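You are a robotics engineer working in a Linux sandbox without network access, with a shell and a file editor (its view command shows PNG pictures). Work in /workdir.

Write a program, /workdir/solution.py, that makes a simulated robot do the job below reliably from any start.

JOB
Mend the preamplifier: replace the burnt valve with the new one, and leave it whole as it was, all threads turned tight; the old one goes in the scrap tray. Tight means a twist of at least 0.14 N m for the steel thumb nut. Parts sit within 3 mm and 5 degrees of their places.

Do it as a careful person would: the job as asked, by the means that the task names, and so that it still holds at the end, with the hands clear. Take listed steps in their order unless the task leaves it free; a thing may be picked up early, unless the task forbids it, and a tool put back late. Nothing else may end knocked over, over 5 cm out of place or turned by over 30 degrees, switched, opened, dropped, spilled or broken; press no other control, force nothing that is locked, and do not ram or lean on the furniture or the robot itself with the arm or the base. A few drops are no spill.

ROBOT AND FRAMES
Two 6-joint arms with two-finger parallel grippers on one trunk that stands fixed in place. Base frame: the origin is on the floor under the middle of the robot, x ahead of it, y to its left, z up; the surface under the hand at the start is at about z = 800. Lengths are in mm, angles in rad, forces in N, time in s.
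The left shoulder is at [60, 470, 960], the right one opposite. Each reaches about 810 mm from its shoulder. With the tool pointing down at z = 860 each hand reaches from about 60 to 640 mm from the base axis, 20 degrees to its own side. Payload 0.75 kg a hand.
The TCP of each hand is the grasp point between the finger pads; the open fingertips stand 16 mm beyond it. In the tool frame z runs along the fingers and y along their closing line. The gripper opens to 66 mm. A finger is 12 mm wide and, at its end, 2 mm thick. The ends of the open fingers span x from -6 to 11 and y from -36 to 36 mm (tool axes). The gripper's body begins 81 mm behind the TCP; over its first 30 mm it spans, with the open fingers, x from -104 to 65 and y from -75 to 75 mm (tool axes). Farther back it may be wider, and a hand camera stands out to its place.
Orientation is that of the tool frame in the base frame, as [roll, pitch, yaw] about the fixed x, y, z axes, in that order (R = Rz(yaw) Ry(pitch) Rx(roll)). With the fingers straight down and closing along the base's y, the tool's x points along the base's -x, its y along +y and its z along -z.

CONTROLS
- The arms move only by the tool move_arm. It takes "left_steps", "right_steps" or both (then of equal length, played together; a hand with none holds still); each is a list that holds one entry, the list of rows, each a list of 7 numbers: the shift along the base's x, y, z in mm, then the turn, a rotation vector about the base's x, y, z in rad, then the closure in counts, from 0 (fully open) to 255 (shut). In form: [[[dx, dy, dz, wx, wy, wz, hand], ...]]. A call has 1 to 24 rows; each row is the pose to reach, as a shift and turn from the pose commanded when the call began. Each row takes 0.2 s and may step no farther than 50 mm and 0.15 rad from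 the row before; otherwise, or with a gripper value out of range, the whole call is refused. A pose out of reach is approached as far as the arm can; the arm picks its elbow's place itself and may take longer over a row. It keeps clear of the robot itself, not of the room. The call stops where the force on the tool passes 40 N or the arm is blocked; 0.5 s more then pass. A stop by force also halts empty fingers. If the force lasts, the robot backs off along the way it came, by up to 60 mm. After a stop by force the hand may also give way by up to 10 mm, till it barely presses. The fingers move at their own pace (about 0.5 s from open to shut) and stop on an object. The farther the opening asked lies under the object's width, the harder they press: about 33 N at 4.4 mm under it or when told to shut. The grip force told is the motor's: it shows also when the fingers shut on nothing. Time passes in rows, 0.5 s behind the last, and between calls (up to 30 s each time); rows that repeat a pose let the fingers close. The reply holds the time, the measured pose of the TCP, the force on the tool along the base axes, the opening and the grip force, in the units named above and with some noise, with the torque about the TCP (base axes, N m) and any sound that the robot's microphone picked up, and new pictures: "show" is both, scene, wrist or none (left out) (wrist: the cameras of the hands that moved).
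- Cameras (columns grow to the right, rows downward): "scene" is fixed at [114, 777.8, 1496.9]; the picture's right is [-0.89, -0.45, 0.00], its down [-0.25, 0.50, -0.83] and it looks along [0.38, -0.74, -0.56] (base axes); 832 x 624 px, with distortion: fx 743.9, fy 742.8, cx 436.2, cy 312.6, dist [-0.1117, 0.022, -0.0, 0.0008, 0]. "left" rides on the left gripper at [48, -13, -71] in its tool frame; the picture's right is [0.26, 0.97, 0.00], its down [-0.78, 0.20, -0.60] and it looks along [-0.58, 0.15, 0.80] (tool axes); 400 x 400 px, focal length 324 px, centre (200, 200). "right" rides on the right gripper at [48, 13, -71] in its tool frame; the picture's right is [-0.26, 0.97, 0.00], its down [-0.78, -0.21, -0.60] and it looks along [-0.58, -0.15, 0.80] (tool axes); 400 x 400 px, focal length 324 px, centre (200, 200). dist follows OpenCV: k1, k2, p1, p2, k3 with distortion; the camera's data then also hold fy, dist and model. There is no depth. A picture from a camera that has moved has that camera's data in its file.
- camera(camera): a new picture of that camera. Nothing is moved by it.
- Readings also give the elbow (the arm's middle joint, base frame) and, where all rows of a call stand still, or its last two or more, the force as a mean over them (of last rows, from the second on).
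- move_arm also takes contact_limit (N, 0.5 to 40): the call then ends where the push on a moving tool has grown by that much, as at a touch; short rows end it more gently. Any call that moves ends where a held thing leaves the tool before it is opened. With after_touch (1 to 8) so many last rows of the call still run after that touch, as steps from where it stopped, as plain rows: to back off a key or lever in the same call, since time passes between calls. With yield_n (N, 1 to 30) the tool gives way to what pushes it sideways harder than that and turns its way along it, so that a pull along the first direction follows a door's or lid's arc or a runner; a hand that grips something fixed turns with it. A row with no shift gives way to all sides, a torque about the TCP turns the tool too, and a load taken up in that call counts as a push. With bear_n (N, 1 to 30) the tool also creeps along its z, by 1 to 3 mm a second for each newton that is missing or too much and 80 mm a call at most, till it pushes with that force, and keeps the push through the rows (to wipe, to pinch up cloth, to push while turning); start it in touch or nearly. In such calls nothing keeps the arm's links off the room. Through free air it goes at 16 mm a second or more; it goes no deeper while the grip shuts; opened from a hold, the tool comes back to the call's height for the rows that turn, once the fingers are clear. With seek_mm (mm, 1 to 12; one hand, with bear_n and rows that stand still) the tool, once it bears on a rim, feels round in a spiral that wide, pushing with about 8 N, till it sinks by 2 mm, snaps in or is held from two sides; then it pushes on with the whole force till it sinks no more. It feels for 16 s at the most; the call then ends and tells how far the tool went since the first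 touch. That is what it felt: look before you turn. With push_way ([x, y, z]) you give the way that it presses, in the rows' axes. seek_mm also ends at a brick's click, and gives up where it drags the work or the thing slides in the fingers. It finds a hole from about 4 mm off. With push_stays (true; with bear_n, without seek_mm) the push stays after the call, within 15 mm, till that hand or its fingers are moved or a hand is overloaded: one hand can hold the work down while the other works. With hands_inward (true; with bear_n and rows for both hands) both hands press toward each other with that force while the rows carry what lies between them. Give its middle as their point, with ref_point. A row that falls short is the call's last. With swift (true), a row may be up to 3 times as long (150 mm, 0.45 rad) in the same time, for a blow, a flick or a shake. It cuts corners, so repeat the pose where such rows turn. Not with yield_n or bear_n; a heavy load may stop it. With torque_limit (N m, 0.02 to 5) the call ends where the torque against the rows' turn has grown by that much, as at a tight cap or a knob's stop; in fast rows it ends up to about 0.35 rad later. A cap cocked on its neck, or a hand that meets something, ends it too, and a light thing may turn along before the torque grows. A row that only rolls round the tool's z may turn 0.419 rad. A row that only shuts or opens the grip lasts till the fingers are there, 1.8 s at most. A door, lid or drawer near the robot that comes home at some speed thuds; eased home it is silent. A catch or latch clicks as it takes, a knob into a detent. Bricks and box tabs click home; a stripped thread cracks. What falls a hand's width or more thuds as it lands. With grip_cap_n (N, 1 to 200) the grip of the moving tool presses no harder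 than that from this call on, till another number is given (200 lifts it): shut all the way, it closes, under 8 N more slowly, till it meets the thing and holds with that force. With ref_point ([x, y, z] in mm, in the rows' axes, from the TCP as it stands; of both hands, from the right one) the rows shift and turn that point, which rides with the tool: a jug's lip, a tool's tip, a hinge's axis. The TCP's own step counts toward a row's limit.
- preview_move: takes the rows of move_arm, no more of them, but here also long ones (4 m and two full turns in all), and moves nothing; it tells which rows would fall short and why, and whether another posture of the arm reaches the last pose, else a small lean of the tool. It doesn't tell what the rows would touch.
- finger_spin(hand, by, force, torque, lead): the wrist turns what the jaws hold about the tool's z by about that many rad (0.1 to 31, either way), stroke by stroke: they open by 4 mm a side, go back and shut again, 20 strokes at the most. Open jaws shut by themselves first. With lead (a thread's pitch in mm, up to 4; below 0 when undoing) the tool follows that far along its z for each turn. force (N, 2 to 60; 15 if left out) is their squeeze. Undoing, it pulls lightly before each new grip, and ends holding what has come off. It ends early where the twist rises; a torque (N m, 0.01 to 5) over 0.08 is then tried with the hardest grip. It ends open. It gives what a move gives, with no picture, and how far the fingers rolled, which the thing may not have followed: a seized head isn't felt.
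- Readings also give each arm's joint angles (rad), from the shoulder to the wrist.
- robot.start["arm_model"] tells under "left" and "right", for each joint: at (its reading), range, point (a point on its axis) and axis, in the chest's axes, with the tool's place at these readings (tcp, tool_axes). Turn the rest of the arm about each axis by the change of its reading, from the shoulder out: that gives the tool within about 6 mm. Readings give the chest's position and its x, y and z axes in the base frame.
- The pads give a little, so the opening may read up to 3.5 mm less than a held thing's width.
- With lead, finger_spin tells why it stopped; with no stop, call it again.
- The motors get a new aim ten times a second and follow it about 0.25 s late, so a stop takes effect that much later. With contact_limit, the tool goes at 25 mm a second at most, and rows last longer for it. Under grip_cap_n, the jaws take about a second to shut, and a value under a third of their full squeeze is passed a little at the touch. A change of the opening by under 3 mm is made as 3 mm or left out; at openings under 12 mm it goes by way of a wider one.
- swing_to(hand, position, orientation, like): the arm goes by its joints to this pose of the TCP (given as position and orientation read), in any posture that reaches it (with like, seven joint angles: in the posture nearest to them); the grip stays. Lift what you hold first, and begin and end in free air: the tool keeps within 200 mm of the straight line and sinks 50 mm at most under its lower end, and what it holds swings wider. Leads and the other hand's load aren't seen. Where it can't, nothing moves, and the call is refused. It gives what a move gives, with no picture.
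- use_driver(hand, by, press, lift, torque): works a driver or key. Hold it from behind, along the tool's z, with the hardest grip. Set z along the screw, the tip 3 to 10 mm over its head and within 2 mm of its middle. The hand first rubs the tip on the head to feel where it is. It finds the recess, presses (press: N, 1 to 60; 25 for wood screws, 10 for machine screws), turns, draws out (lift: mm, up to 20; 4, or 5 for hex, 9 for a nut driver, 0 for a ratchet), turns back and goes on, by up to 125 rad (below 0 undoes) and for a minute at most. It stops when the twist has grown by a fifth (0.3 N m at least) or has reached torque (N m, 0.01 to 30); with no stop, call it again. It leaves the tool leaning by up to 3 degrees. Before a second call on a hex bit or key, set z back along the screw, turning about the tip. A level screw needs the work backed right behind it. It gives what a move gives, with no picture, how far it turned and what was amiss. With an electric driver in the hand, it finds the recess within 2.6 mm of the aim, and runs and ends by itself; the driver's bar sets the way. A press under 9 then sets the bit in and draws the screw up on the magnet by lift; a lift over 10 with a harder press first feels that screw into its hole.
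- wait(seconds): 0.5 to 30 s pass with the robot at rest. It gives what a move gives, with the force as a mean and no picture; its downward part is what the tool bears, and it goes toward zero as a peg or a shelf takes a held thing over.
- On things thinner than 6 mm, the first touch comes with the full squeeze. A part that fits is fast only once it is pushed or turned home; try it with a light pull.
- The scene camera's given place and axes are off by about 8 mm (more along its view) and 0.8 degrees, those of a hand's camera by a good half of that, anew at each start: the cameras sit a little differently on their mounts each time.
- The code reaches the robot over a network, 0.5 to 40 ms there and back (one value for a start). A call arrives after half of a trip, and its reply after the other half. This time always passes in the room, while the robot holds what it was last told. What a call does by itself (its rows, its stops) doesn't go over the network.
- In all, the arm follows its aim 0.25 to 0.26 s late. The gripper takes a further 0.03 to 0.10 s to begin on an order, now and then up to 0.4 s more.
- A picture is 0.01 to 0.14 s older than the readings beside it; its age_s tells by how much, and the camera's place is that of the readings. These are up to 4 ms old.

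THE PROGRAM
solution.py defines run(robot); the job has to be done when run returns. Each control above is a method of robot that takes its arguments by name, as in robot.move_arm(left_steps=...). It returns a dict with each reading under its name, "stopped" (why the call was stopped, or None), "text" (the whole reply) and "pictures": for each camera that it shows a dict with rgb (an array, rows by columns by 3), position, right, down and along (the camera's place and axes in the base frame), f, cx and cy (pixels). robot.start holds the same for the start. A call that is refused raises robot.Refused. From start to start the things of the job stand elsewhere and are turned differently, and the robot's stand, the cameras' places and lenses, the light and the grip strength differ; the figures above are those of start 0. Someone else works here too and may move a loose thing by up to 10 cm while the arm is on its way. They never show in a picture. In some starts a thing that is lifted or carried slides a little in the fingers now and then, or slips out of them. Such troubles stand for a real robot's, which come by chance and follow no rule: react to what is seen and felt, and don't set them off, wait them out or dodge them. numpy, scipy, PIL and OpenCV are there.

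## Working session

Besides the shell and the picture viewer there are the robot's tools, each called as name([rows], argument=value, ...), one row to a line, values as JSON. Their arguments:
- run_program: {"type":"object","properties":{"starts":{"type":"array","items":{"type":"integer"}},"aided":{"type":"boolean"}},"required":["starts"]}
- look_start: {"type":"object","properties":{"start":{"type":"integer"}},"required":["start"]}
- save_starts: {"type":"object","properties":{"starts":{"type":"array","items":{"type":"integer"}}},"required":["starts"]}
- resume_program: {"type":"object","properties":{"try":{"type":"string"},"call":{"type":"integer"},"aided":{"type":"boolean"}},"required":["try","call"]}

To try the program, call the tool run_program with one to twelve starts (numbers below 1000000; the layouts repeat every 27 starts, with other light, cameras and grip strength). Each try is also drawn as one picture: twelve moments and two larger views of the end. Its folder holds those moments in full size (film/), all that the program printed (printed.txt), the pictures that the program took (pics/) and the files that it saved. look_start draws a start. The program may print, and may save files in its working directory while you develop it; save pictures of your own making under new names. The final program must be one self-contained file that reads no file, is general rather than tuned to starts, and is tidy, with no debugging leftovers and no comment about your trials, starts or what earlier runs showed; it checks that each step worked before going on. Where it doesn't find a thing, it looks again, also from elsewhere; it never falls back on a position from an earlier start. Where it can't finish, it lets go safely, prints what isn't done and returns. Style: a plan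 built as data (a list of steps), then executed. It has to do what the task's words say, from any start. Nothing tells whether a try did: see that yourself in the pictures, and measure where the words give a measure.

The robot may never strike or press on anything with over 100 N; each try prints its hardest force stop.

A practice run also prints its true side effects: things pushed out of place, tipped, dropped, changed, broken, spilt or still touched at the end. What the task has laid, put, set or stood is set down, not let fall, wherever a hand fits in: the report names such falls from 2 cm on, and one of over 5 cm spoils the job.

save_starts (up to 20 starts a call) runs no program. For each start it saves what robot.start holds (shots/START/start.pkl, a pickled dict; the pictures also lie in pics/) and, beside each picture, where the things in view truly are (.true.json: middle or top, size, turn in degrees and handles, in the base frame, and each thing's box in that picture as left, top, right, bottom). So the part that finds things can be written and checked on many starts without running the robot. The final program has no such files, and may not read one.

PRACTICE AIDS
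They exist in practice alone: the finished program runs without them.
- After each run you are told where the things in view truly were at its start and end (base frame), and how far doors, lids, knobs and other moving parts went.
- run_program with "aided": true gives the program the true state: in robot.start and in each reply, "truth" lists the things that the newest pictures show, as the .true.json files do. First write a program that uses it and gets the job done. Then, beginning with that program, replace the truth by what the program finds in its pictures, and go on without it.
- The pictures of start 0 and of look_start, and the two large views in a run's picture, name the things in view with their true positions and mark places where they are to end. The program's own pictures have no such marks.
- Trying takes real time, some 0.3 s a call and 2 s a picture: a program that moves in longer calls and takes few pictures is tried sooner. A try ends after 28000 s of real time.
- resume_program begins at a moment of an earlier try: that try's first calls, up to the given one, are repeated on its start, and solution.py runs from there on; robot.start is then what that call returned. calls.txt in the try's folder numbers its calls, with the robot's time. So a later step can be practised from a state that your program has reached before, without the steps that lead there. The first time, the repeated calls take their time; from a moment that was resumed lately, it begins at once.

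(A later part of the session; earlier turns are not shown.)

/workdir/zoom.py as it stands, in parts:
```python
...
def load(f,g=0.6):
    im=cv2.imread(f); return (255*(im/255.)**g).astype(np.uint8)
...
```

View /workdir/v/a.png

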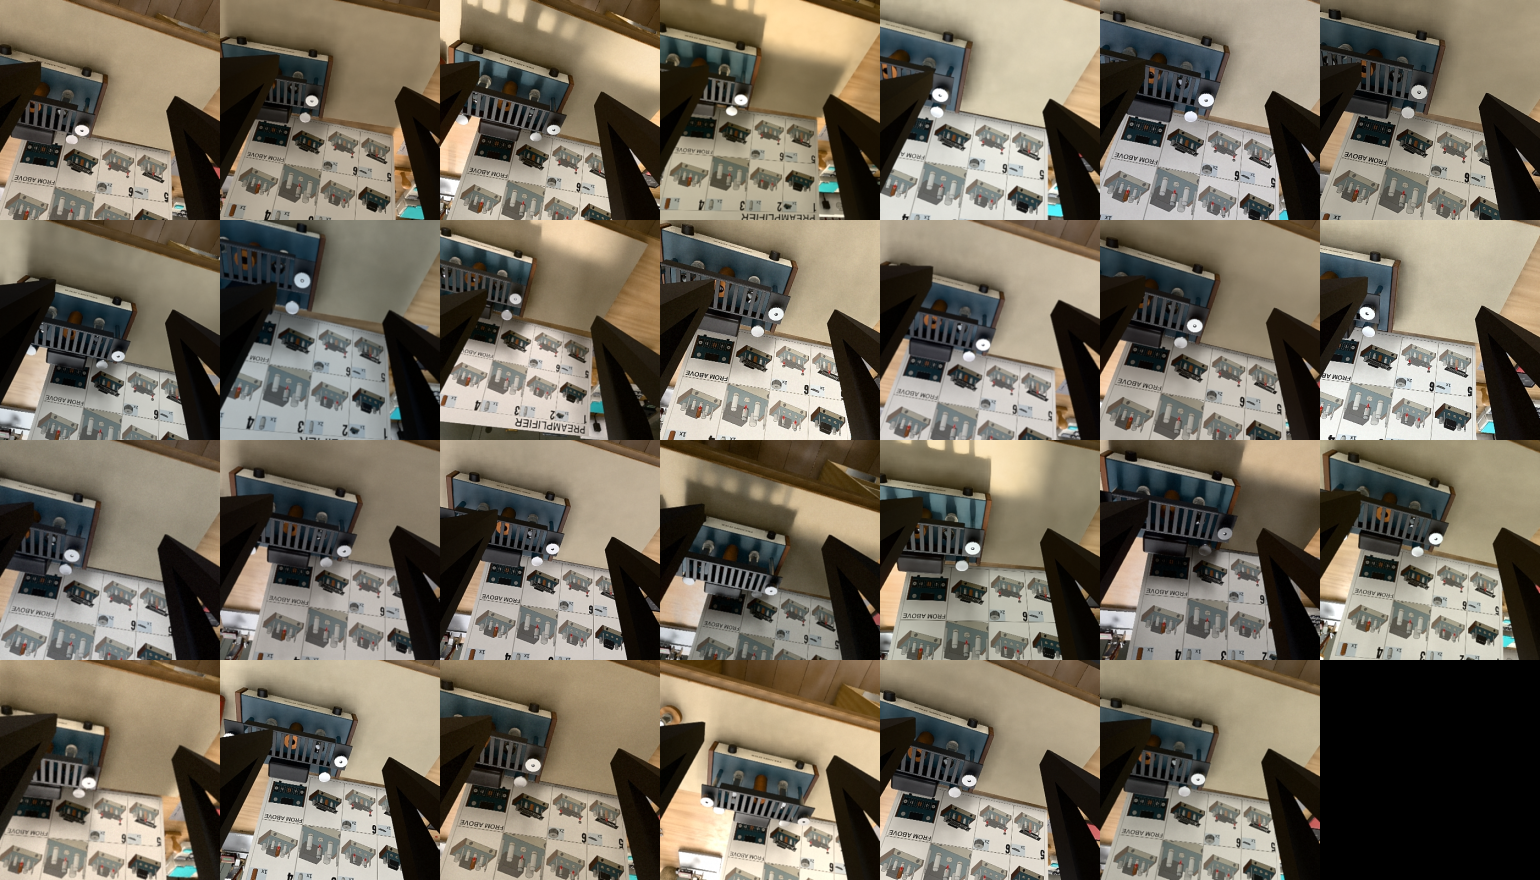

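```bash
cd /workdir; cat > t1.py <<'E'
import numpy as np, json, cv2
from scipy.optimize import least_squares
from scipy.spatial.transform import Rotation as Rot
np.set_printoptions(precision=1,suppress=True,linewidth=200)
def cam(f):
    d=json.load(open(f)); R=np.array([d['right'],d['down'],d['along']]); u,s,vt=np.linalg.svd(R); d['R']=u@vt; d['p']=np.array(d['position']); return d
def proj(d,X,dx):
    R=d['R']@Rot.from_rotvec(dx[3:]).as_matrix().T
    c=(X-d['p']-dx[:3])@R.T; n=c[:,:2]/c[:,2:]; r2=(n**2).sum(1,keepdims=True)
    k=d.get('dist',[0,0]); n=n*(1+k[0]*r2+k[1]*r2**2)
    return n*[d['f'],d.get('fy',d['f'])]+[d['cx'],d['cy']]
cams=[cam('shots/0/pics/000_scene.json'),cam('runs/003_start0/pics/001_left.json'),cam('runs/003_start0/pics/006_left.json')]
S=lambda u,v:(0,u/5+320,v/5+280); A=lambda u,v:(1,u/2.4,v/2.4); B=lambda u,v:(2,(u-960)/2.4,v/2.4)
P=dict(xf=-45,xb=105,yb=110,zb=855,zc=857,xcf=-46,xcb=106,cx=70,cy=80,cz=900,tx0=45,tx1=95,ty=40,tz=910,kx=-59,ky=80,kz=835,lip=75)
names=list(P)
def obs(p):
    return [((0,90,956),[S(498,509),A(643,579),B(1414,423)]),((0,-90,956),[S(829,123)]),
    ((26,105,942),[S(372,567),B(1466,534)]),((-26,105,942),[S(568,630),A(710,501),B(1595,218)]),((-26,-105,942),[S(938,165)]),((26,-105,942),[S(767,119)]),
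    ((p['xf'],p['yb'],p['zb']),[S(636,930),A(694,341)]),((p['xf'],-p['yb'],p['zb']),[S(988,418),A(121,176)]),
    ((p['xcf'],120,815),[S(628,1078),A(697,305)]),((p['xcf'],-120,815),[A(131,137)]),((p['xcb'],120,815),[S(80,872)]),((p['xcb'],120,p['zc']),[S(68,752)]),
    ((p['xcf'],120,p['zc']),[S(622,955),A(719,348),B(1641,10)]),((p['xcf'],-120,p['zc']),[A(87,163),S(1013,405)]),
    ((p['xb'],p['yb'],p['zb']),[S(103,733),B(1397,560)]),
    ((p['cx'],p['cy'],p['cz']),[S(237,556),A(521,618),B(1276,571)]),((p['cx'],-p['cy'],p['cz']),[S(537,237),A(150,535)]),
    ((p['tx0'],p['ty'],p['tz']),[S(378,470),A(448,575)]),((p['tx1'],p['ty'],p['tz']),[S(252,425),A(428,645)]),((p['tx0'],-p['ty'],p['tz']),[S(527,302),A(243,535)]),((p['tx1'],-p['ty'],p['tz']),[S(408,262),A(234,603)]),
    ((0,90,p['zb']),[S(503,818)]),((p['kx'],p['ky'],p['kz']),[S(737,912),A(619,270)]),((p['kx'],-p['ky'],p['kz']),[S(975,552),A(233,153)]),((-26,p['lip'],942),[B(1350,150),A(622,480)]),
    ]
def res(x):
    p=dict(zip(names,x[18:])); r=[]
    for X,os in obs(p):
        for c,u,v in os: r+=list(proj(cams[c],np.array([X])+[440,115,0],x[6*c:6*c+6])[0]-[u,v])
    return np.r_[r,x[:3]/8,x[3:6]/0.014]
x=least_squares(res,np.r_[np.zeros(18),list(P.values())],loss='soft_l1').x
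print({k:round(float(v),1) for k,v in zip(names,x[18:])}); print(res(x))
for c in range(3): print(x[6*c:6*c+3],np.degrees(x[6*c+3:6*c+6]))
E
python3 t1.py
```

```text
{'xf': -44.3, 'xb': 106.4, 'yb': 109.6, 'zb': 858.6, 'zc': 859.4, 'xcf': -45.9, 'xcb': 109.4, 'cx': 80.8, 'cy': 77.5, 'cz': 901.3, 'tx0': 62.3, 'tx1': 100.6, 'ty': 41.1, 'tz': 908.7, 'kx': -56.6, 'ky': 76.4, 'kz': 839.3, 'lip': 74.9}
[ 0.4  0.1 -0.9  0.   0.   0.8 -0.6  0.1 -0.1 -1.3 -0.1  0.7  0.5 -0.3  0.1  0.2 -0.4 -0.  -0.4 -0.2 -1.4 -0.7 -0.6 -0.2 -0.4  0.   0.2  0.3 -0.8 -0.4 -1.8  1.5 -0.7 -1.6  1.8 -1.2  0.4  0.5 -0.3
 -0.8 -0.6  0.5  0.2 -1.1 -0.3  0.5  0.2 -0.4 -0.9 -1.3 -0.7 -0.7 -0.3 -0.8  1.2  0.1 -0.6  0.2  2.2 -0.  -0.  -0.1  1.1  1.1  0.3  0.6  0.3  2.9 -0.2  1.  -1.  -0.3  1.3 -0.1  0.5  0.4  0.3  0.4
 -0.1  0.4  1.  -0.2  0.5  0.2  0.4  0.4  1.   0.4  0.2  0.8  0.3 -2.8  0.1 -0.4  0.1  0.3  0.3  0.5 -0.3  0.6]
[0.8 2.3 2.7] [ 0.4 -0.2  0.5]
[ 0.4  5.3 -9. ] [-1.1  0.8  1.6]
[-0.2  2.7 -8.2] [-1.   0.2  1.4]
```

```bash
cd /workdir; cat > solution.py <<'E'
import numpy as np, pickle, os, sys
from scipy.spatial.transform import Rotation as Rot
def rpy(o): return Rot.from_euler('xyz', o).as_matrix()
DOWN = np.array([[-1.,0,0],[0,1,0],[0,0,-1]])
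def run(robot):
    s = robot.start
    log=[]; rng=np.random.default_rng(0)
    cmd={}
    def rec(h,r,tag):
        log.append(dict(h=h,tag=tag,cmd=(cmd[h][0].copy(),cmd[h][1].copy()),r={k:v for k,v in r.items() if k not in('pictures','truth')}))
    def go(h,p,R,tag,hold=1):
        p0,R0=cmd[h]
        d=np.array(p)-p0; w=Rot.from_matrix(R@R0.T).as_rotvec()
        n=int(max(1,np.ceil(np.linalg.norm(d)/25),np.ceil(np.linalg.norm(w)/0.13)))
        rows=[[*(d*k/n),*(w*k/n),0] for k in range(1,n+1)]
        rows+= [rows[-1]]*hold
        r=robot.move_arm(**{h+'_steps':[[[float(v) for v in r] for r in rows]]})
        cmd[h]=[np.array(p,float),R]; rec(h,r,tag)
    print(robot.preview_move(left_steps=[[[0,0,0,0,0,0,0]]])['text'])
    print(robot.preview_move(left_steps=[[[10,0,0,0,0,0,0],[300,-400,0,0,0,0,0]]]))
    for h,cs in (('left',[[380,230,1040],[400,120,1020],[320,380,900]]),('right',[[330,-100,950],[380,-20,1020]])):
        if h=='right': robot.swing_to(hand='left',position=[300,380,1100],orientation=[3.1416,0,3.1416])
        r=robot.swing_to(hand=h,position=cs[0],orientation=[3.1416,0,3.1416]); print(r['text'])
        cmd[h]=[np.array(cs[0],float),DOWN]; rec(h,r,'swing')
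        for c in cs:
            c=np.array(c,float)
            if h=='left' and c[2]<1000: go(h,[c[0],c[1],1040],DOWN,'via')
            go(h,c,DOWN,'far')
            for k in range(3): rec(h,robot.wait(seconds=2),'wait')
            for ax in range(3):
                for v in [2,4,6,8,10,12,10,8,6,4,2,0,-2,-4,-6,-8,-10,-12,-6,0]:
                    go(h,c+np.eye(3)[ax]*v,DOWN,'ax%d'%ax)
            for k in range(25):
                go(h,c+rng.normal(size=3)*7,Rot.from_rotvec(rng.normal(size=3)*0.03).as_matrix()@DOWN,'rand')
    pickle.dump(log,open('log.pkl','wb'))
E
```

```text
(no output)
```

run_program(starts=[19])

```text
start 19: the program ran to its end; ended at 442 s after 451 calls; force stops 0; side effects: none; picture: runs/004_start19/film.png
truly, at the start (base frame, mm): valve guard middle [390.0, 165.0, 933.0], turned -90.0 degrees; tall valve middle [390.0, 215.0, 898.0], turned -90.0 degrees; tall valve middle [390.0, 115.0, 898.0], turned -90.0 degrees; new valve middle [310.0, -45.0, 846.0], turned 90.0 degrees; screening can middle [390.0, 165.0, 891.0], turned -90.0 degrees; steel thumb nut middle [390.0, 255.0, 949.0], turned -90.0 degrees; steel thumb nut middle [390.0, 75.0, 949.0], turned -90.0 degrees; burnt valve middle [390.0, 165.0, 889.0], turned -90.0 degrees; scrap tray top [440.0, -55.0, 819.0], turned 90.0 degrees; preamplifier chassis middle [414.0, 165.0, 884.0], turned -90.0 degrees; repair board middle [380.0, 195.0, 813.0], turned -90.0 degrees; scrap tray middle [440.0, -55.0, 828.0], turned 90.0 degrees; preamplifier leaflet middle [630.0, 330.0, 933.0], turned -90.0 degrees
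truly, at the end (base frame, mm): valve guard middle [390.0, 165.0, 933.0], turned -90.0 degrees; tall valve middle [390.0, 215.0, 898.0], turned -90.0 degrees; tall valve middle [390.0, 115.0, 898.0], turned -90.0 degrees; new valve middle [310.0, -45.0, 846.0], turned 90.0 degrees; screening can middle [390.0, 165.0, 891.0], turned -90.0 degrees; steel thumb nut middle [390.0, 255.0, 949.0], turned -90.0 degrees; steel thumb nut middle [390.0, 75.0, 949.0], turned -90.0 degrees; burnt valve middle [390.0, 165.0, 889.0], turned -90.0 degrees; scrap tray top [440.0, -55.0, 819.0], turned 90.0 degrees; scrap tray middle [440.0, -55.0, 828.0], turned 90.0 degrees; preamplifier chassis middle [414.0, 165.0, 884.0], turned -90.0 degrees; repair board middle [380.0, 195.0, 813.0], turned -90.0 degrees; booklet middle [600.0, -260.0, 803.0], turned -97.0 degrees; booklet middle [600.0, -260.0, 801.0], turned -86.0 degrees; preamplifier leaflet middle [630.0, 330.0, 933.0], turned -90.0 degrees
every row is in reach
{'stopped': None, 'text': 'left hand would fall short: row 2 (row 2: joint 5 at its end (1 is at the shoulder); short by 370.0 mm and 0.0 rad; no clear posture reaches the last pose from here)', 'left hand would fall short': 'row 2 (row 2: joint 5 at its end (1 is at the shoulder); short by 370.0 mm and 0.0 rad; no clear posture reaches the last pose from here)', 'pictures': {}}
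time_s: 1.0
left_position: [379.4, 230.5, 1038.3]
left_orientation: [3.136, -0.009, -3.138]
left_contact_force: [1.0, -1.4, 4.1]
left_ft_torque: [0.17, 0.18, -0.01]
left_grip_width: 66.0
left_grip_force: 0.1
left_joint angles: [0.642, 0.141, 0.0, 1.464, 0.002, 1.546, 0.646]
left_elbow: [141.1, 408.9, 1249.1]
right_position: [285.8, -42.9, 1108.3]
right_orientation: [-3.126, -0.007, -3.138]
right_contact_force: [-6.9, -14.7, -9.7]
right_ft_torque: [0.22, -0.02, 0.01]
right_grip_width: 66.0
right_grip_force: 0.1
right_joint angles: [1.086, 0.595, 0.0, 0.515, -0.002, 2.049, 1.08]
right_elbow: [162.0, -278.1, 1175.0]
chest position: [0.1, -0.2, 960.0]
chest axes: [[1.0, 0.0, 0.0], [0.0, 1.0, 0.0], [0.0, 0.0, 1.0]]
time_s: 269.5
left_position: [300.6, 380.5, 1091.9]
left_orientation: [3.131, -0.026, 3.14]
left_contact_force: [0.2, 0.9, -6.0]
left_ft_torque: [-0.04, -0.26, -0.02]
left_grip_width: 66.0
left_grip_force: 0.1
left_joint angles: [0.356, -0.314, 0.0, 1.792, 0.0, 1.693, 0.353]
left_elbow: [26.1, 483.0, 1264.0]
right_position: [329.0, -100.5, 935.0]
right_orientation: [-3.112, -0.025, 3.138]
right_contact_force: [9.7, 13.3, -0.2]
right_ft_torque: [-0.15, 0.11, -0.03]
right_grip_width: 66.0
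right_grip_force: 0.0
right_joint angles: [0.941, 0.412, 0.0, 1.415, 0.002, 1.353, 0.942]
right_elbow: [163.0, -328.9, 1211.1]
chest position: [0.1, -0.2, 960.0]
chest axes: [[1.0, 0.0, 0.0], [0.0, 1.0, 0.0], [0.0, 0.0, 1.0]]
```

```bash
cd /workdir; cat > kin.py <<'E'
import numpy as np
from scipy.spatial.transform import Rotation as Rot
def rv(w): return Rot.from_rotvec(w).as_matrix()
def rlog(R): return Rot.from_matrix(R).as_rotvec()
def pose(p,R=np.eye(3)):
    T=np.eye(4); T[:3,:3]=R; T[:3,3]=p; return T
def readpose(r,h): return pose(r[h+'_position'],Rot.from_euler('xyz',r[h+'_orientation']).as_matrix())
def joints(r,h): return np.array(r[h+'_joint angles'])[[0,1,3,4,5,6]]
LINKS=np.array([[0,0,0],[0,0,0],[59.55,0,300],[0,0,300],[0,0,0],[0,0,0]],float)
def fk(h,q,tool=199.7):
    s=1 if h=='left' else -1
    axes=np.array([[0,0,-s],[0,1,0],[0,1,0],[0,0,-s],[0,1,0],[0,0,-s]],float)
    p=np.array([60,470.*s,960]); R=np.eye(3); P=[];A=[]
    for l,a,v in zip(LINKS,axes,q):
        p=p+R@l; P.append(p); A.append(R@a); R=R@rv(a*v)
    p=p+R@[0,0,tool]
    J=np.vstack([np.cross(A,p-np.array(P)).T,np.array(A).T])
    return pose(p,R),J
def diff(A,B): return np.r_[A[:3,3]-B[:3,3],rlog(A[:3,:3]@B[:3,:3].T)]
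def ik(h,T,q):
    q=np.array(q,float)
    for i in range(30):
        F,J=fk(h,q); e=diff(T,F)
        if np.abs(e).max()<1e-5: break
        q+=np.clip(np.linalg.solve(J,e),-.3,.3)
    return q
E
cat > t2.py <<'E'
from kin import *
import pickle
np.set_printoptions(precision=1,suppress=True,linewidth=200)
log=pickle.load(open('runs/004_start19/log.pkl','rb'))
E=np.array([diff(readpose(l['r'],l['h']),fk(l['h'],joints(l['r'],l['h']))[0])*[1,1,1,1e3,1e3,1e3] for l in log])
print(E.mean(0),E.std(0))
out=[]
for l in log:
    h=l['h']; r=l['r']; q=ik(h,readpose(r,h),joints(r,h)); qc=ik(h,pose(*l['cmd']),q)
    J=fk(h,q)[1]; tau=J.T@np.r_[np.array(r.get(h+'_mean force',r[h+'_contact_force']))/1000,r[h+'_ft_torque']]
    out.append((q,qc,tau,l['tag'],h))
pickle.dump(out,open('id.pkl','wb'))
for i,(q,qc,tau,tag,h) in enumerate(out[:70]):
    if i<28 or i>44: print(i,tag,(qc-out[0][1])*1e3,(q-qc)*1e3,np.round(tau*10,1))
E
python3 t2.py; python3 -c "import matplotlib; print(matplotlib.__version__)"
```

```text
[ 0.1 -0.  -0.  -0.1 -1.   0.2] [0.3 0.2 0.3 1.  1.1 1.3]
0 swing [0. 0. 0. 0. 0. 0.] [-0.6  4.7 -0.6  1.   6.4  3. ] [  2.2 -12.6 -13.2   0.8  -0.7  -0.1]
1 far [-0.  0.  0.  0. -0. -0.] [-0.8  5.9  0.2  1.   4.5  2.7] [ -0.3 -15.7 -14.7  -0.5   0.1   0.3]
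2 wait [-0. -0.  0.  0. -0. -0.] [-0.7  5.2  3.4  1.   1.9  2.8] [ -0.1 -13.4 -12.   -0.5   0.4   0.1]
3 wait [-0. -0.  0. -0. -0. -0.] [-0.8  6.5  3.1  1.4  3.2  2.7] [  0.5 -11.1  -7.9   0.    2.    0. ]
4 wait [-0. -0.  0. -0. -0. -0.] [-0.   6.8  3.2  1.4  2.7  3.5] [ 0.2 -9.5 -5.2  0.1  2.9  0.3]
5 ax0 [-3.   5.5 -7.3 -0.   1.8 -3. ] [ 1.6  7.6 10.   1.1  1.6  1.9] [ 4.2  5.  31.2  2.  19.8  0.2]
6 ax0 [ -6.   11.  -14.7  -0.    3.7  -6. ] [ 3.1  6.2 14.5  1.1 -1.5  3.4] [ 1.8 13.4 40.   0.8 20.9  0.2]
7 ax0 [ -8.9  16.5 -22.2  -0.    5.7  -8.9] [ 2.4  3.2 16.7  1.4 -3.6  2.7] [-2.7 10.7 39.4 -1.6 21.   0.1]
8 ax0 [-11.8  22.1 -29.7  -0.    7.6 -11.8] [ 2.3  5.1 12.8  1.4 -1.6  3.8] [ 1.3  7.3 37.1  0.7 21.2  0.4]
9 ax0 [-14.7  27.7 -37.3  -0.    9.6 -14.7] [ 0.8  4.5 15.3  1.3 -3.4  2.3] [ 2.3 14.3 40.1  1.7 20.1  0.3]
10 ax0 [-17.6  33.3 -45.   -0.   11.7 -17.6] [ 2.8  4.8 16.5  2.5 -3.4  4.2] [ 3.3 12.2 40.9  1.6 21.7  0.2]
11 ax0 [-14.7  27.7 -37.3   0.    9.6 -14.7] [ 0.5  9.8  9.4  1.3 -2.8  2. ] [ 0.7  3.3 17.9  0.3  9.1 -0. ]
12 ax0 [-11.8  22.1 -29.7   0.    7.6 -11.8] [-1.9 17.   4.7  1.3 -0.3 -0.4] [  1.6  -5.9 -23.5   0.4 -12.6  -0.6]
13 ax0 [ -8.9  16.5 -22.2   0.    5.7  -8.9] [-2.9 20.8  2.3  1.5  1.9 -1.5] [ -2.1  -3.9 -33.2  -1.1 -21.1   0.1]
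14 ax0 [ -6.   11.  -14.7   0.    3.7  -6. ] [-3.9 27.5  1.   1.3  2.9 -2.6] [ -3.9  -2.1 -36.7  -2.3 -24.   -0.2]
15 ax0 [-3.   5.5 -7.3  0.   1.8 -3. ] [-3.7 28.3  1.1  1.4  2.  -2.4] [ -2.5  -2.9 -40.1  -1.6 -25.9  -0.3]
16 ax0 [ 0.  0. -0.  0.  0. -0.] [-3.7 27.   2.   1.5  2.4 -2.4] [ -0.1   0.8 -36.5  -0.4 -25.   -0.2]
17 ax0 [ 3.  -5.5  7.3  0.  -1.8  3. ] [-2.9 26.8 -1.3  0.3  4.3 -3.7] [ -2.6  -1.9 -39.4  -1.5 -27.   -0.4]
18 ax0 [  6.  -10.9  14.5   0.   -3.6   6. ] [-4.3 28.2 -0.   1.6  3.2 -3. ] [ -2.6  -0.4 -38.4  -1.6 -25.8  -0.4]
19 ax0 [  9.1 -16.3  21.6   0.   -5.3   9.1] [-4.8 25.6  3.3  0.9  3.  -3.5] [  1.   -1.2 -37.3   0.4 -24.4   0. ]
20 ax0 [ 12.2 -21.7  28.7   0.   -7.   12.2] [-4.8 26.   2.5  1.   3.4 -3.5] [ -2.5  -0.7 -40.   -1.5 -26.6   0. ]
21 ax0 [ 15.3 -27.1  35.8   0.   -8.7  15.3] [-4.7 25.7  2.7  1.2  3.5 -1.5] [ -0.4  -0.8 -35.   -0.6 -23.4  -0.2]
22 ax0 [ 18.4 -32.4  42.7   0.  -10.3  18.4] [-4.3 25.4  3.3  0.8  1.1 -2.9] [  0.2   2.8 -34.5  -0.2 -24.4   0. ]
23 ax0 [  9.1 -16.3  21.6   0.   -5.3   9.1] [ 3.2  9.9 16.5  0.8 -3.   4.6] [-0.1  8.4 30.   0.1 15.5  0.3]
24 ax0 [-0. -0.  0. -0. -0.  0.] [ 3.3  5.2 14.9  1.2 -0.9  4.8] [ 3.9  6.  36.3  1.8 21.2 -0.1]
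25 ax1 [-4.  -4.1  5.5 -0.  -1.4 -4. ] [ 2.   8.8  9.4  2.7 -0.2  2.4] [ 4.8 -0.1 12.4  2.4  8.7  0.2]
26 ax1 [-8.  -8.2 10.9 -0.  -2.7 -8. ] [ 0.9 12.5  4.9  2.6  0.6  1.4] [-2.8 -7.7 -8.4 -1.5 -1.6  0.3]
27 ax1 [-12.1 -12.2  16.2  -0.   -4.  -12.1] [ 2.2 17.2  1.   2.2  2.6  3.6] [ -0.6 -11.2 -30.5   0.  -14.8   0.3]
45 ax2 [ 0.  -0.2 -6.4  0.   6.6 -0. ] [ 3.1 28.1  5.1  0.4 -3.5  3.4] [  1.7   8.7 -22.8   0.5 -22.8  -0.2]
46 ax2 [  0.   -0.3 -12.9   0.   13.2  -0. ] [ 1.4 27.3 10.8  1.6 -1.7  0.6] [  1.3  16.1   0.1   0.4 -11.2  -0.1]
47 ax2 [  0.   -0.4 -19.4   0.   19.9  -0. ] [ 1.4 26.7 15.6  1.8 -2.4  0.5] [-1.5 20.   9.9 -1.  -6.4  0. ]
48 ax2 [  0.   -0.5 -26.    0.   26.5  -0. ] [ 1.5 24.  20.3  1.8 -4.3  0.6] [ 1.8 24.8 12.   0.9 -7.5  0.2]
49 ax2 [  0.   -0.5 -32.7   0.   33.2  -0. ] [ 1.4 24.3 15.8  1.2 -1.   0.6] [-2.4 18.  10.3 -1.3 -4.9 -0. ]
50 ax2 [  0.   -0.5 -39.4   0.   39.9  -0. ] [ 1.8 24.4 14.6  0.2 -2.9  1. ] [ 0.8 23.3 16.1  0.5 -3.7  0.1]
51 ax2 [  0.   -0.5 -32.7   0.   33.2  -0. ] [ 0.3 23.7  7.8  1.7  3.4 -0.4] [ 1.8 10.8 -6.9  0.9 -9.3  0.3]
52 ax2 [  0.   -0.5 -26.    0.   26.5  -0. ] [-0.1 23.3  2.3  2.5  3.8  0.1] [  1.5  -2.7 -34.8   0.5 -21.9   0. ]
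53 ax2 [  0.   -0.4 -19.4   0.   19.9  -0. ] [-0.4 22.8  2.3  2.5  4.2 -0.2] [  1.2  -2.7 -37.8   0.7 -24.3   0. ]
54 ax2 [  0.   -0.3 -12.9   0.   13.2  -0. ] [ 0.1 22.6  2.9  2.5  3.8  0.3] [ -3.   -3.7 -35.7  -1.  -22.1   0.4]
55 ax2 [ 0.  -0.2 -6.4  0.   6.6 -0. ] [-0.2 22.9  2.2  2.5  4.3 -0.1] [  4.3   0.5 -19.4   2.  -12.6  -0.2]
56 ax2 [ 0.  0. -0.  0.  0. -0.] [ 0.3 21.2  0.4  1.7  3.4 -0.5] [ -1.5  -6.8 -35.2  -1.  -19.9  -0.2]
57 ax2 [ 0.   0.2  6.4  0.  -6.6 -0. ] [ 0.4 21.9 -0.4  1.3  6.3 -0.4] [  1.   -6.4 -34.8   0.6 -20.2   0.1]
58 ax2 [ -0.    0.5  12.7   0.  -13.2  -0. ] [ 0.3 20.9 -2.1  1.7  6.2 -0.3] [ -1.1  -6.1 -32.4  -0.7 -18.1   0. ]
59 ax2 [  0.    0.8  18.9  -0.  -19.7   0. ] [ 0.  20.2 -2.6  1.7  7.3 -0.6] [  0.7  -7.3 -32.7   0.5 -18.    0.1]
60 ax2 [  0.    1.2  25.1   0.  -26.3  -0. ] [ 0.4 18.9  2.9  1.7  3.2 -0.3] [  1.8   1.6 -29.7   0.6 -20.3   0. ]
61 ax2 [  0.    1.6  31.2   0.  -32.8  -0. ] [-0.5 19.1  4.3  2.9  3.2 -0.5] [  0.2  -5.  -35.9   0.2 -21.4   0.2]
62 ax2 [ -0.    2.1  37.3   0.  -39.4  -0. ] [ 0.5 18.6  0.2  1.3  3.9  0.7] [ -0.1  -5.2 -30.6   0.2 -17.4   0.1]
63 ax2 [  0.    0.8  18.9   0.  -19.7  -0. ] [ 0.7 20.  18.   1.2 -3.8  1. ] [ 0.5 15.8 12.   0.2 -2.4  0.4]
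64 ax2 [ 0.  0. -0.  0.  0. -0.] [-0.4 20.2 18.   2.3 -2.5 -0.2] [ 2.6 22.1 20.2  1.1  0.4  0.1]
65 rand [  6.6  -3.5 -10.2 -12.3   2.9  17.8] [-2.9 22.8 12.1  1.7 -0.8 -3.2] [-2.8 15.5 15.6 -0.4  0.6 -0.3]
66 rand [-36.9 -12.7  33.9  20.6 -58.2 -37.1] [-0.5 25.4  2.3 -1.6  2.3 -1.3] [ -2.2  -2.4 -40.   -1.4 -25.8   0.3]
67 rand [ 24.6 -56.4 103.1   7.3 -73.1  14.4] [-3.6 22.8  4.5  5.4 -1.8 -3.4] [ -3.4  -2.5 -39.4  -0.3 -24.7  -0.2]
68 rand [  3.4  -0.9   4.9 -44.7   5.1  15.3] [ 3.2  5.  17.4  4.  -6.2  1.8] [-2.9 10.3 40.5  0.9 21.6  0.1]
69 rand [-17.7  -2.   20.3  14.3 -45.7 -12. ] [ 3.1  6.1  1.9 -1.9  6.4  5.2] [ 2.5 -7.  -1.4  0.   5.   0. ]Traceback (most recent call last):
  File "<string>", line 1, in <module>
    import matplotlib; print(matplotlib.__version__)
    ^^^^^^^^^^^^^^^^^
ModuleNotFoundError: No module named 'matplotlib'
```

```bash
cd /workdir; cat > solution.py <<'E'
import numpy as np, pickle, os, sys
sys.path.insert(0,'/workdir')
from kin import *
DOWN = np.array([[-1.,0,0],[0,1,0],[0,0,-1]])
def run(robot):
    s = robot.start
    G=np.array([t['centre'] for t in s['truth'] if t['name']=='valve guard'][0]); G[2]=0
    log=[]; rng=np.random.default_rng(0)
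    cmd={h:readpose(s,h) for h in('left','right')}
    def go(h,p,R,grip=0,show='wrist'):
        T=pose(p,R); e=diff(T,cmd[h]); d,w=e[:3],e[3:]
        n=int(max(1,np.ceil(np.linalg.norm(d)/30),np.ceil(np.linalg.norm(w)/0.14)))
        rows=[[*(d*k/n),*(w*k/n),grip] for k in range(1,n+1)]
        rows+= [rows[-1]]*2
        r=robot.move_arm(**{h+'_steps':[[[float(v) for v in r] for r in rows[:24]]]},show=show)
        cmd[h]=T
        if show!='none': log.append((h,r))
    def ori(yaw,tilt=0,side=0): return rv([0,0,np.radians(yaw)])@rv([0,-np.radians(tilt),0])@rv([np.radians(side),0,0])@DOWN
    go('right',[280,-250,1100],DOWN,show='none')
    h='left'
    for p,yaw,tilt,side in [((-60,0,1100),0,0,0),((-30,30,1080),0,-15,0),((-70,0,1030),0,0,0),((-110,0,960),0,20,0),((-120,30,900),0,40,0),((-120,-30,960),-20,30,0),((-30,0,1040),-30,0,0),((0,60,1050),-60,0,0),((0,110,1020),-90,0,0),((20,180,960),-90,25,0),((30,190,900),-100,45,0),((60,120,1030),-130,0,0),((20,40,1050),-90,-15,0),((0,0,1040),-45,0,0),((20,20,1030),0,-15,0),((0,-50,1030),0,0,0),((0,-90,995),0,0,0),((0,-90,995),-45,8,0),((0,0,995),0,0,0),((0,90,995),0,0,0),((0,90,995),45,0,0),((0,0,1030),70,0,0),((-40,100,1030),0,0,0)]:
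        go(h,G+p,ori(yaw,tilt,side))
    for g in (0,60,120,170,215,255):
        go(h,G+[-40,260,930],ori(-20,-10),grip=g) if g else (go(h,G+[-40,260,1030],ori(0),show='none'),go(h,G+[-40,260,930],ori(-20,-10)))
    go(h,G+[-40,260,1100],ori(0),show='none')
    h='right'
    for p,yaw,tilt,side in [((-100,-200,1050),45,10,0),((-60,-150,1030),70,20,0),((-100,-200,950),50,25,0),((-150,-120,950),30,35,0),((-150,-260,880),40,45,0),((-80,-210,920),0,10,0),((-80,-210,920),60,10,0),((0,-220,950),60,15,0),((-130,-300,950),60,0,0)]:
        go(h,G+p,ori(yaw,tilt,side))
    for g in (0,60,120,170,215,255):
        go(h,G+[0,-380,900],ori(30,0),grip=g)
    pickle.dump((G,log),open('log.pkl','wb'))
E
```

```text
(no output)
```

run_program(starts=[19,8,5], aided=true)

```text
start 19: the program ran to its end; ended at 83 s after 47 calls; force stops 0; side effects: none; picture: runs/005_start19/film.png
truly, at the start (base frame, mm): valve guard middle [390.0, 165.0, 933.0], turned -90.0 degrees; tall valve middle [390.0, 215.0, 898.0], turned -90.0 degrees; tall valve middle [390.0, 115.0, 898.0], turned -90.0 degrees; new valve middle [310.0, -45.0, 846.0], turned 90.0 degrees; screening can middle [390.0, 165.0, 891.0], turned -90.0 degrees; steel thumb nut middle [390.0, 255.0, 949.0], turned -90.0 degrees; steel thumb nut middle [390.0, 75.0, 949.0], turned -90.0 degrees; burnt valve middle [390.0, 165.0, 889.0], turned -90.0 degrees; scrap tray top [440.0, -55.0, 819.0], turned 90.0 degrees; preamplifier chassis middle [414.0, 165.0, 884.0], turned -90.0 degrees; repair board middle [380.0, 195.0, 813.0], turned -90.0 degrees; scrap tray middle [440.0, -55.0, 828.0], turned 90.0 degrees; preamplifier leaflet middle [630.0, 330.0, 933.0], turned -90.0 degrees
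truly, at the end (base frame, mm): valve guard middle [390.0, 165.0, 933.0], turned -90.0 degrees; tall valve middle [390.0, 215.0, 898.0], turned -90.0 degrees; tall valve middle [390.0, 115.0, 898.0], turned -90.0 degrees; new valve middle [310.0, -45.0, 846.0], turned 90.0 degrees; screening can middle [390.0, 165.0, 891.0], turned -90.0 degrees; steel thumb nut middle [390.0, 255.0, 949.0], turned -90.0 degrees; steel thumb nut middle [390.0, 75.0, 949.0], turned -90.0 degrees; scrap tray middle [440.0, -55.0, 828.0], turned 90.0 degrees; booklet middle [600.0, -260.0, 803.0], turned -97.0 degrees; booklet middle [600.0, -260.0, 801.0], turned -86.0 degrees; box tag middle [600.0, -410.0, 800.0], turned -86.0 degrees; map sheet middle [350.0, -530.0, 800.0], its own corners [[455.0, -381.0, 800.0], [245.0, -381.0, 800.0], [245.0, -678.0, 800.0], [455.0, -678.0, 800.0]], 100% lying open; box tag middle [600.0, -485.0, 800.0], turned -95.0 degrees; preamplifier leaflet middle [630.0, 330.0, 933.0], turned -90.0 degrees; preamplifier chassis middle [414.0, 165.0, 884.0], turned -90.0 degrees; repair board middle [380.0, 195.0, 813.0], turned -90.0 degrees

start 8: the program ran to its end; ended at 84 s after 47 calls; force stops 0; side effects: none; picture: runs/005_start8/film.png
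truly, at the start (base frame, mm): valve guard middle [390.0, 215.0, 933.0], turned -90.0 degrees; tall valve middle [390.0, 265.0, 898.0], turned -90.0 degrees; tall valve middle [390.0, 165.0, 898.0], turned -90.0 degrees; new valve middle [310.0, 5.0, 846.0], turned 90.0 degrees; screening can middle [390.0, 215.0, 891.0], turned -90.0 degrees; steel thumb nut middle [390.0, 305.0, 949.0], turned -90.0 degrees; steel thumb nut middle [390.0, 125.0, 949.0], turned -90.0 degrees; burnt valve middle [390.0, 215.0, 889.0], turned -90.0 degrees; preamplifier chassis middle [414.0, 215.0, 884.0], turned -90.0 degrees; repair board middle [380.0, 245.0, 813.0], turned -90.0 degrees; map sheet middle [350.0, -480.0, 800.0], its own corners [[455.0, -331.0, 800.0], [245.0, -331.0, 800.0], [245.0, -628.0, 800.0], [455.0, -628.0, 800.0]], 100% lying open; preamplifier leaflet middle [648.0, 356.0, 933.0], turned -95.0 degrees; magnifying glass middle [585.0, -565.0, 809.0], turned 177.0 degrees
truly, at the end (base frame, mm): valve guard middle [390.0, 215.0, 933.0], turned -90.0 degrees; tall valve middle [390.0, 265.0, 898.0], turned -90.0 degrees; tall valve middle [390.0, 165.0, 898.0], turned -90.0 degrees; screening can middle [390.0, 215.0, 891.0], turned -90.0 degrees; steel thumb nut middle [390.0, 305.0, 949.0], turned -90.0 degrees; scrap tray middle [440.0, -5.0, 828.0], turned 90.0 degrees; booklet middle [600.0, -210.0, 803.0], turned -97.0 degrees; booklet middle [600.0, -210.0, 801.0], turned -86.0 degrees; box tag middle [600.0, -360.0, 800.0], turned -86.0 degrees; map sheet middle [350.0, -480.0, 800.0], its own corners [[455.0, -331.0, 800.0], [245.0, -331.0, 800.0], [245.0, -628.0, 800.0], [455.0, -628.0, 800.0]], 100% lying open; box tag middle [600.0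, -435.0, 800.0], turned -95.0 degrees; preamplifier chassis middle [414.0, 215.0, 884.0], turned -90.0 degrees; repair board middle [380.0, 245.0, 813.0], turned -90.0 degrees; preamplifier leaflet middle [648.0, 356.0, 933.0], turned -95.0 degrees; staple strip middle [760.0, -90.0, 803.0], turned 90.0 degrees; loan card middle [580.0, 650.0, 801.0], turned -180.0 degrees

start 5: the program ran to its end; ended at 82 s after 47 calls; force stops 0; side effects: none; picture: runs/005_start5/film.png
truly, at the start (base frame, mm): valve guard middle [390.0, 115.0, 933.0], turned -90.0 degrees; tall valve middle [390.0, 165.0, 898.0], turned -90.0 degrees; tall valve middle [390.0, 65.0, 898.0], turned -90.0 degrees; new valve middle [310.0, -95.0, 846.0], turned 90.0 degrees; screening can middle [390.0, 115.0, 891.0], turned -90.0 degrees; steel thumb nut middle [390.0, 205.0, 949.0], turned -90.0 degrees; steel thumb nut middle [390.0, 25.0, 949.0], turned -90.0 degrees; burnt valve middle [390.0, 115.0, 889.0], turned -90.0 degrees; scrap tray top [410.0, -80.0, 819.0], turned 77.0 degrees; preamplifier chassis middle [414.0, 115.0, 884.0], turned -90.0 degrees; repair board middle [380.0, 145.0, 813.0], turned -90.0 degrees; scrap tray middle [410.0, -80.0, 828.0], turned 77.0 degrees; preamplifier leaflet middle [646.0, 247.0, 933.0], turned -92.0 degrees
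truly, at the end (base frame, mm): valve guard middle [390.0, 115.0, 933.0], turned -90.0 degrees; tall valve middle [390.0, 165.0, 898.0], turned -90.0 degrees; tall valve middle [390.0, 65.0, 898.0], turned -90.0 degrees; new valve middle [310.0, -95.0, 846.0], turned 90.0 degrees; screening can middle [390.0, 115.0, 891.0], turned -90.0 degrees; steel thumb nut middle [390.0, 205.0, 949.0], turned -90.0 degrees; steel thumb nut middle [390.0, 25.0, 949.0], turned -90.0 degrees; scrap tray top [410.0, -80.0, 819.0], turned 77.0 degrees; scrap tray middle [410.0, -80.0, 828.0], turned 77.0 degrees; booklet middle [600.0, -310.0, 803.0], turned -97.0 degrees; booklet middle [600.0, -310.0, 801.0], turned -86.0 degrees; box tag middle [600.0, -460.0, 800.0], turned -86.0 degrees; map sheet middle [350.0, -580.0, 800.0], its own corners [[455.0, -431.0, 800.0], [245.0, -431.0, 800.0], [245.0, -728.0, 800.0], [455.0, -728.0, 800.0]], 100% lying open; box tag middle [600.0, -535.0, 800.0], turned -95.0 degrees; preamplifier chassis middle [414.0, 115.0, 884.0], turned -90.0 degrees; repair board middle [380.0, 145.0, 813.0], turned -90.0 degrees
```

```bash
cd /workdir; cat > mont.py <<'E'
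import cv2,numpy as np,pickle,sys
def montage(ims,out,cols,size=None):
    if size: ims=[cv2.resize(i,(size,int(size*i.shape[0]/i.shape[1])),interpolation=cv2.INTER_AREA) for i in ims]
    H=max(i.shape[0] for i in ims); W=max(i.shape[1] for i in ims)
    ims=[cv2.copyMakeBorder(i,0,H-i.shape[0],0,W-i.shape[1],0) for i in ims]
    while len(ims)%cols: ims.append(ims[0]*0)
    cv2.imwrite(out,np.vstack([np.hstack(ims[i:i+cols]) for i in range(0,len(ims),cols)]))
def bgr(rgb,g=0.7): return (255*(rgb[...,::-1]/255.)**g).astype(np.uint8).copy()
E
python3 -c "
from mont import *
G,log=pickle.load(open('runs/005_start19/log.pkl','rb'))
ims=[]
for i,(h,r) in enumerate(log):
    im=bgr(r['pictures'][h]['rgb']); cv2.putText(im,str(i),(5,35),0,1.2,(0,255,255),2); ims.append(im)
montage(ims,'v/a.png',9,200)
"
```

```text
(no output)
```

View /workdir/v/a.png

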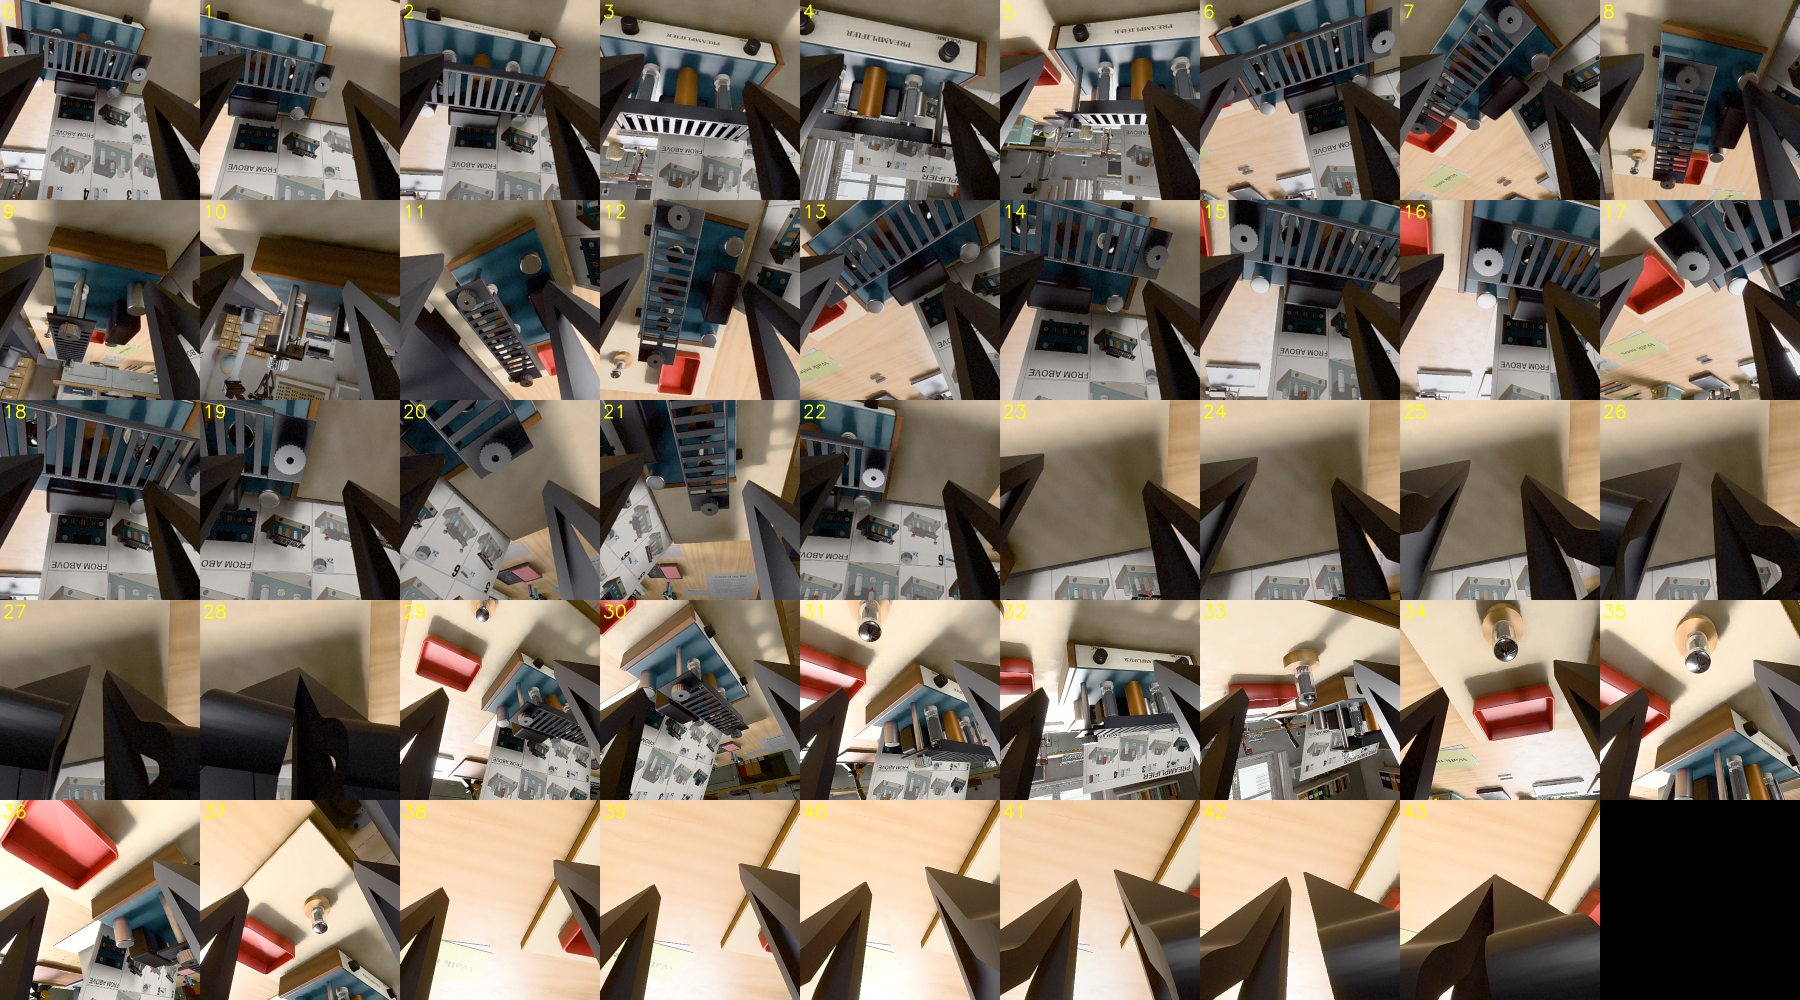

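```bash
cd /workdir; python3 -c "
from mont import *
G,log=pickle.load(open('runs/005_start19/log.pkl','rb'))
ims=[]
for i in (38,40,41,42,20,26):
    h,r=log[i]; print(i,r[h+'_grip_width'])
    im=cv2.resize(bgr(r['pictures'][h]['rgb'],.55),None,fx=1.5,fy=1.5,interpolation=cv2.INTER_CUBIC); ims.append(im)
montage(ims,'v/a.png',3)
"
```

```text
38 66.0
40 35.0
41 22.1
42 9.9
20 66.0
26 22.1
```

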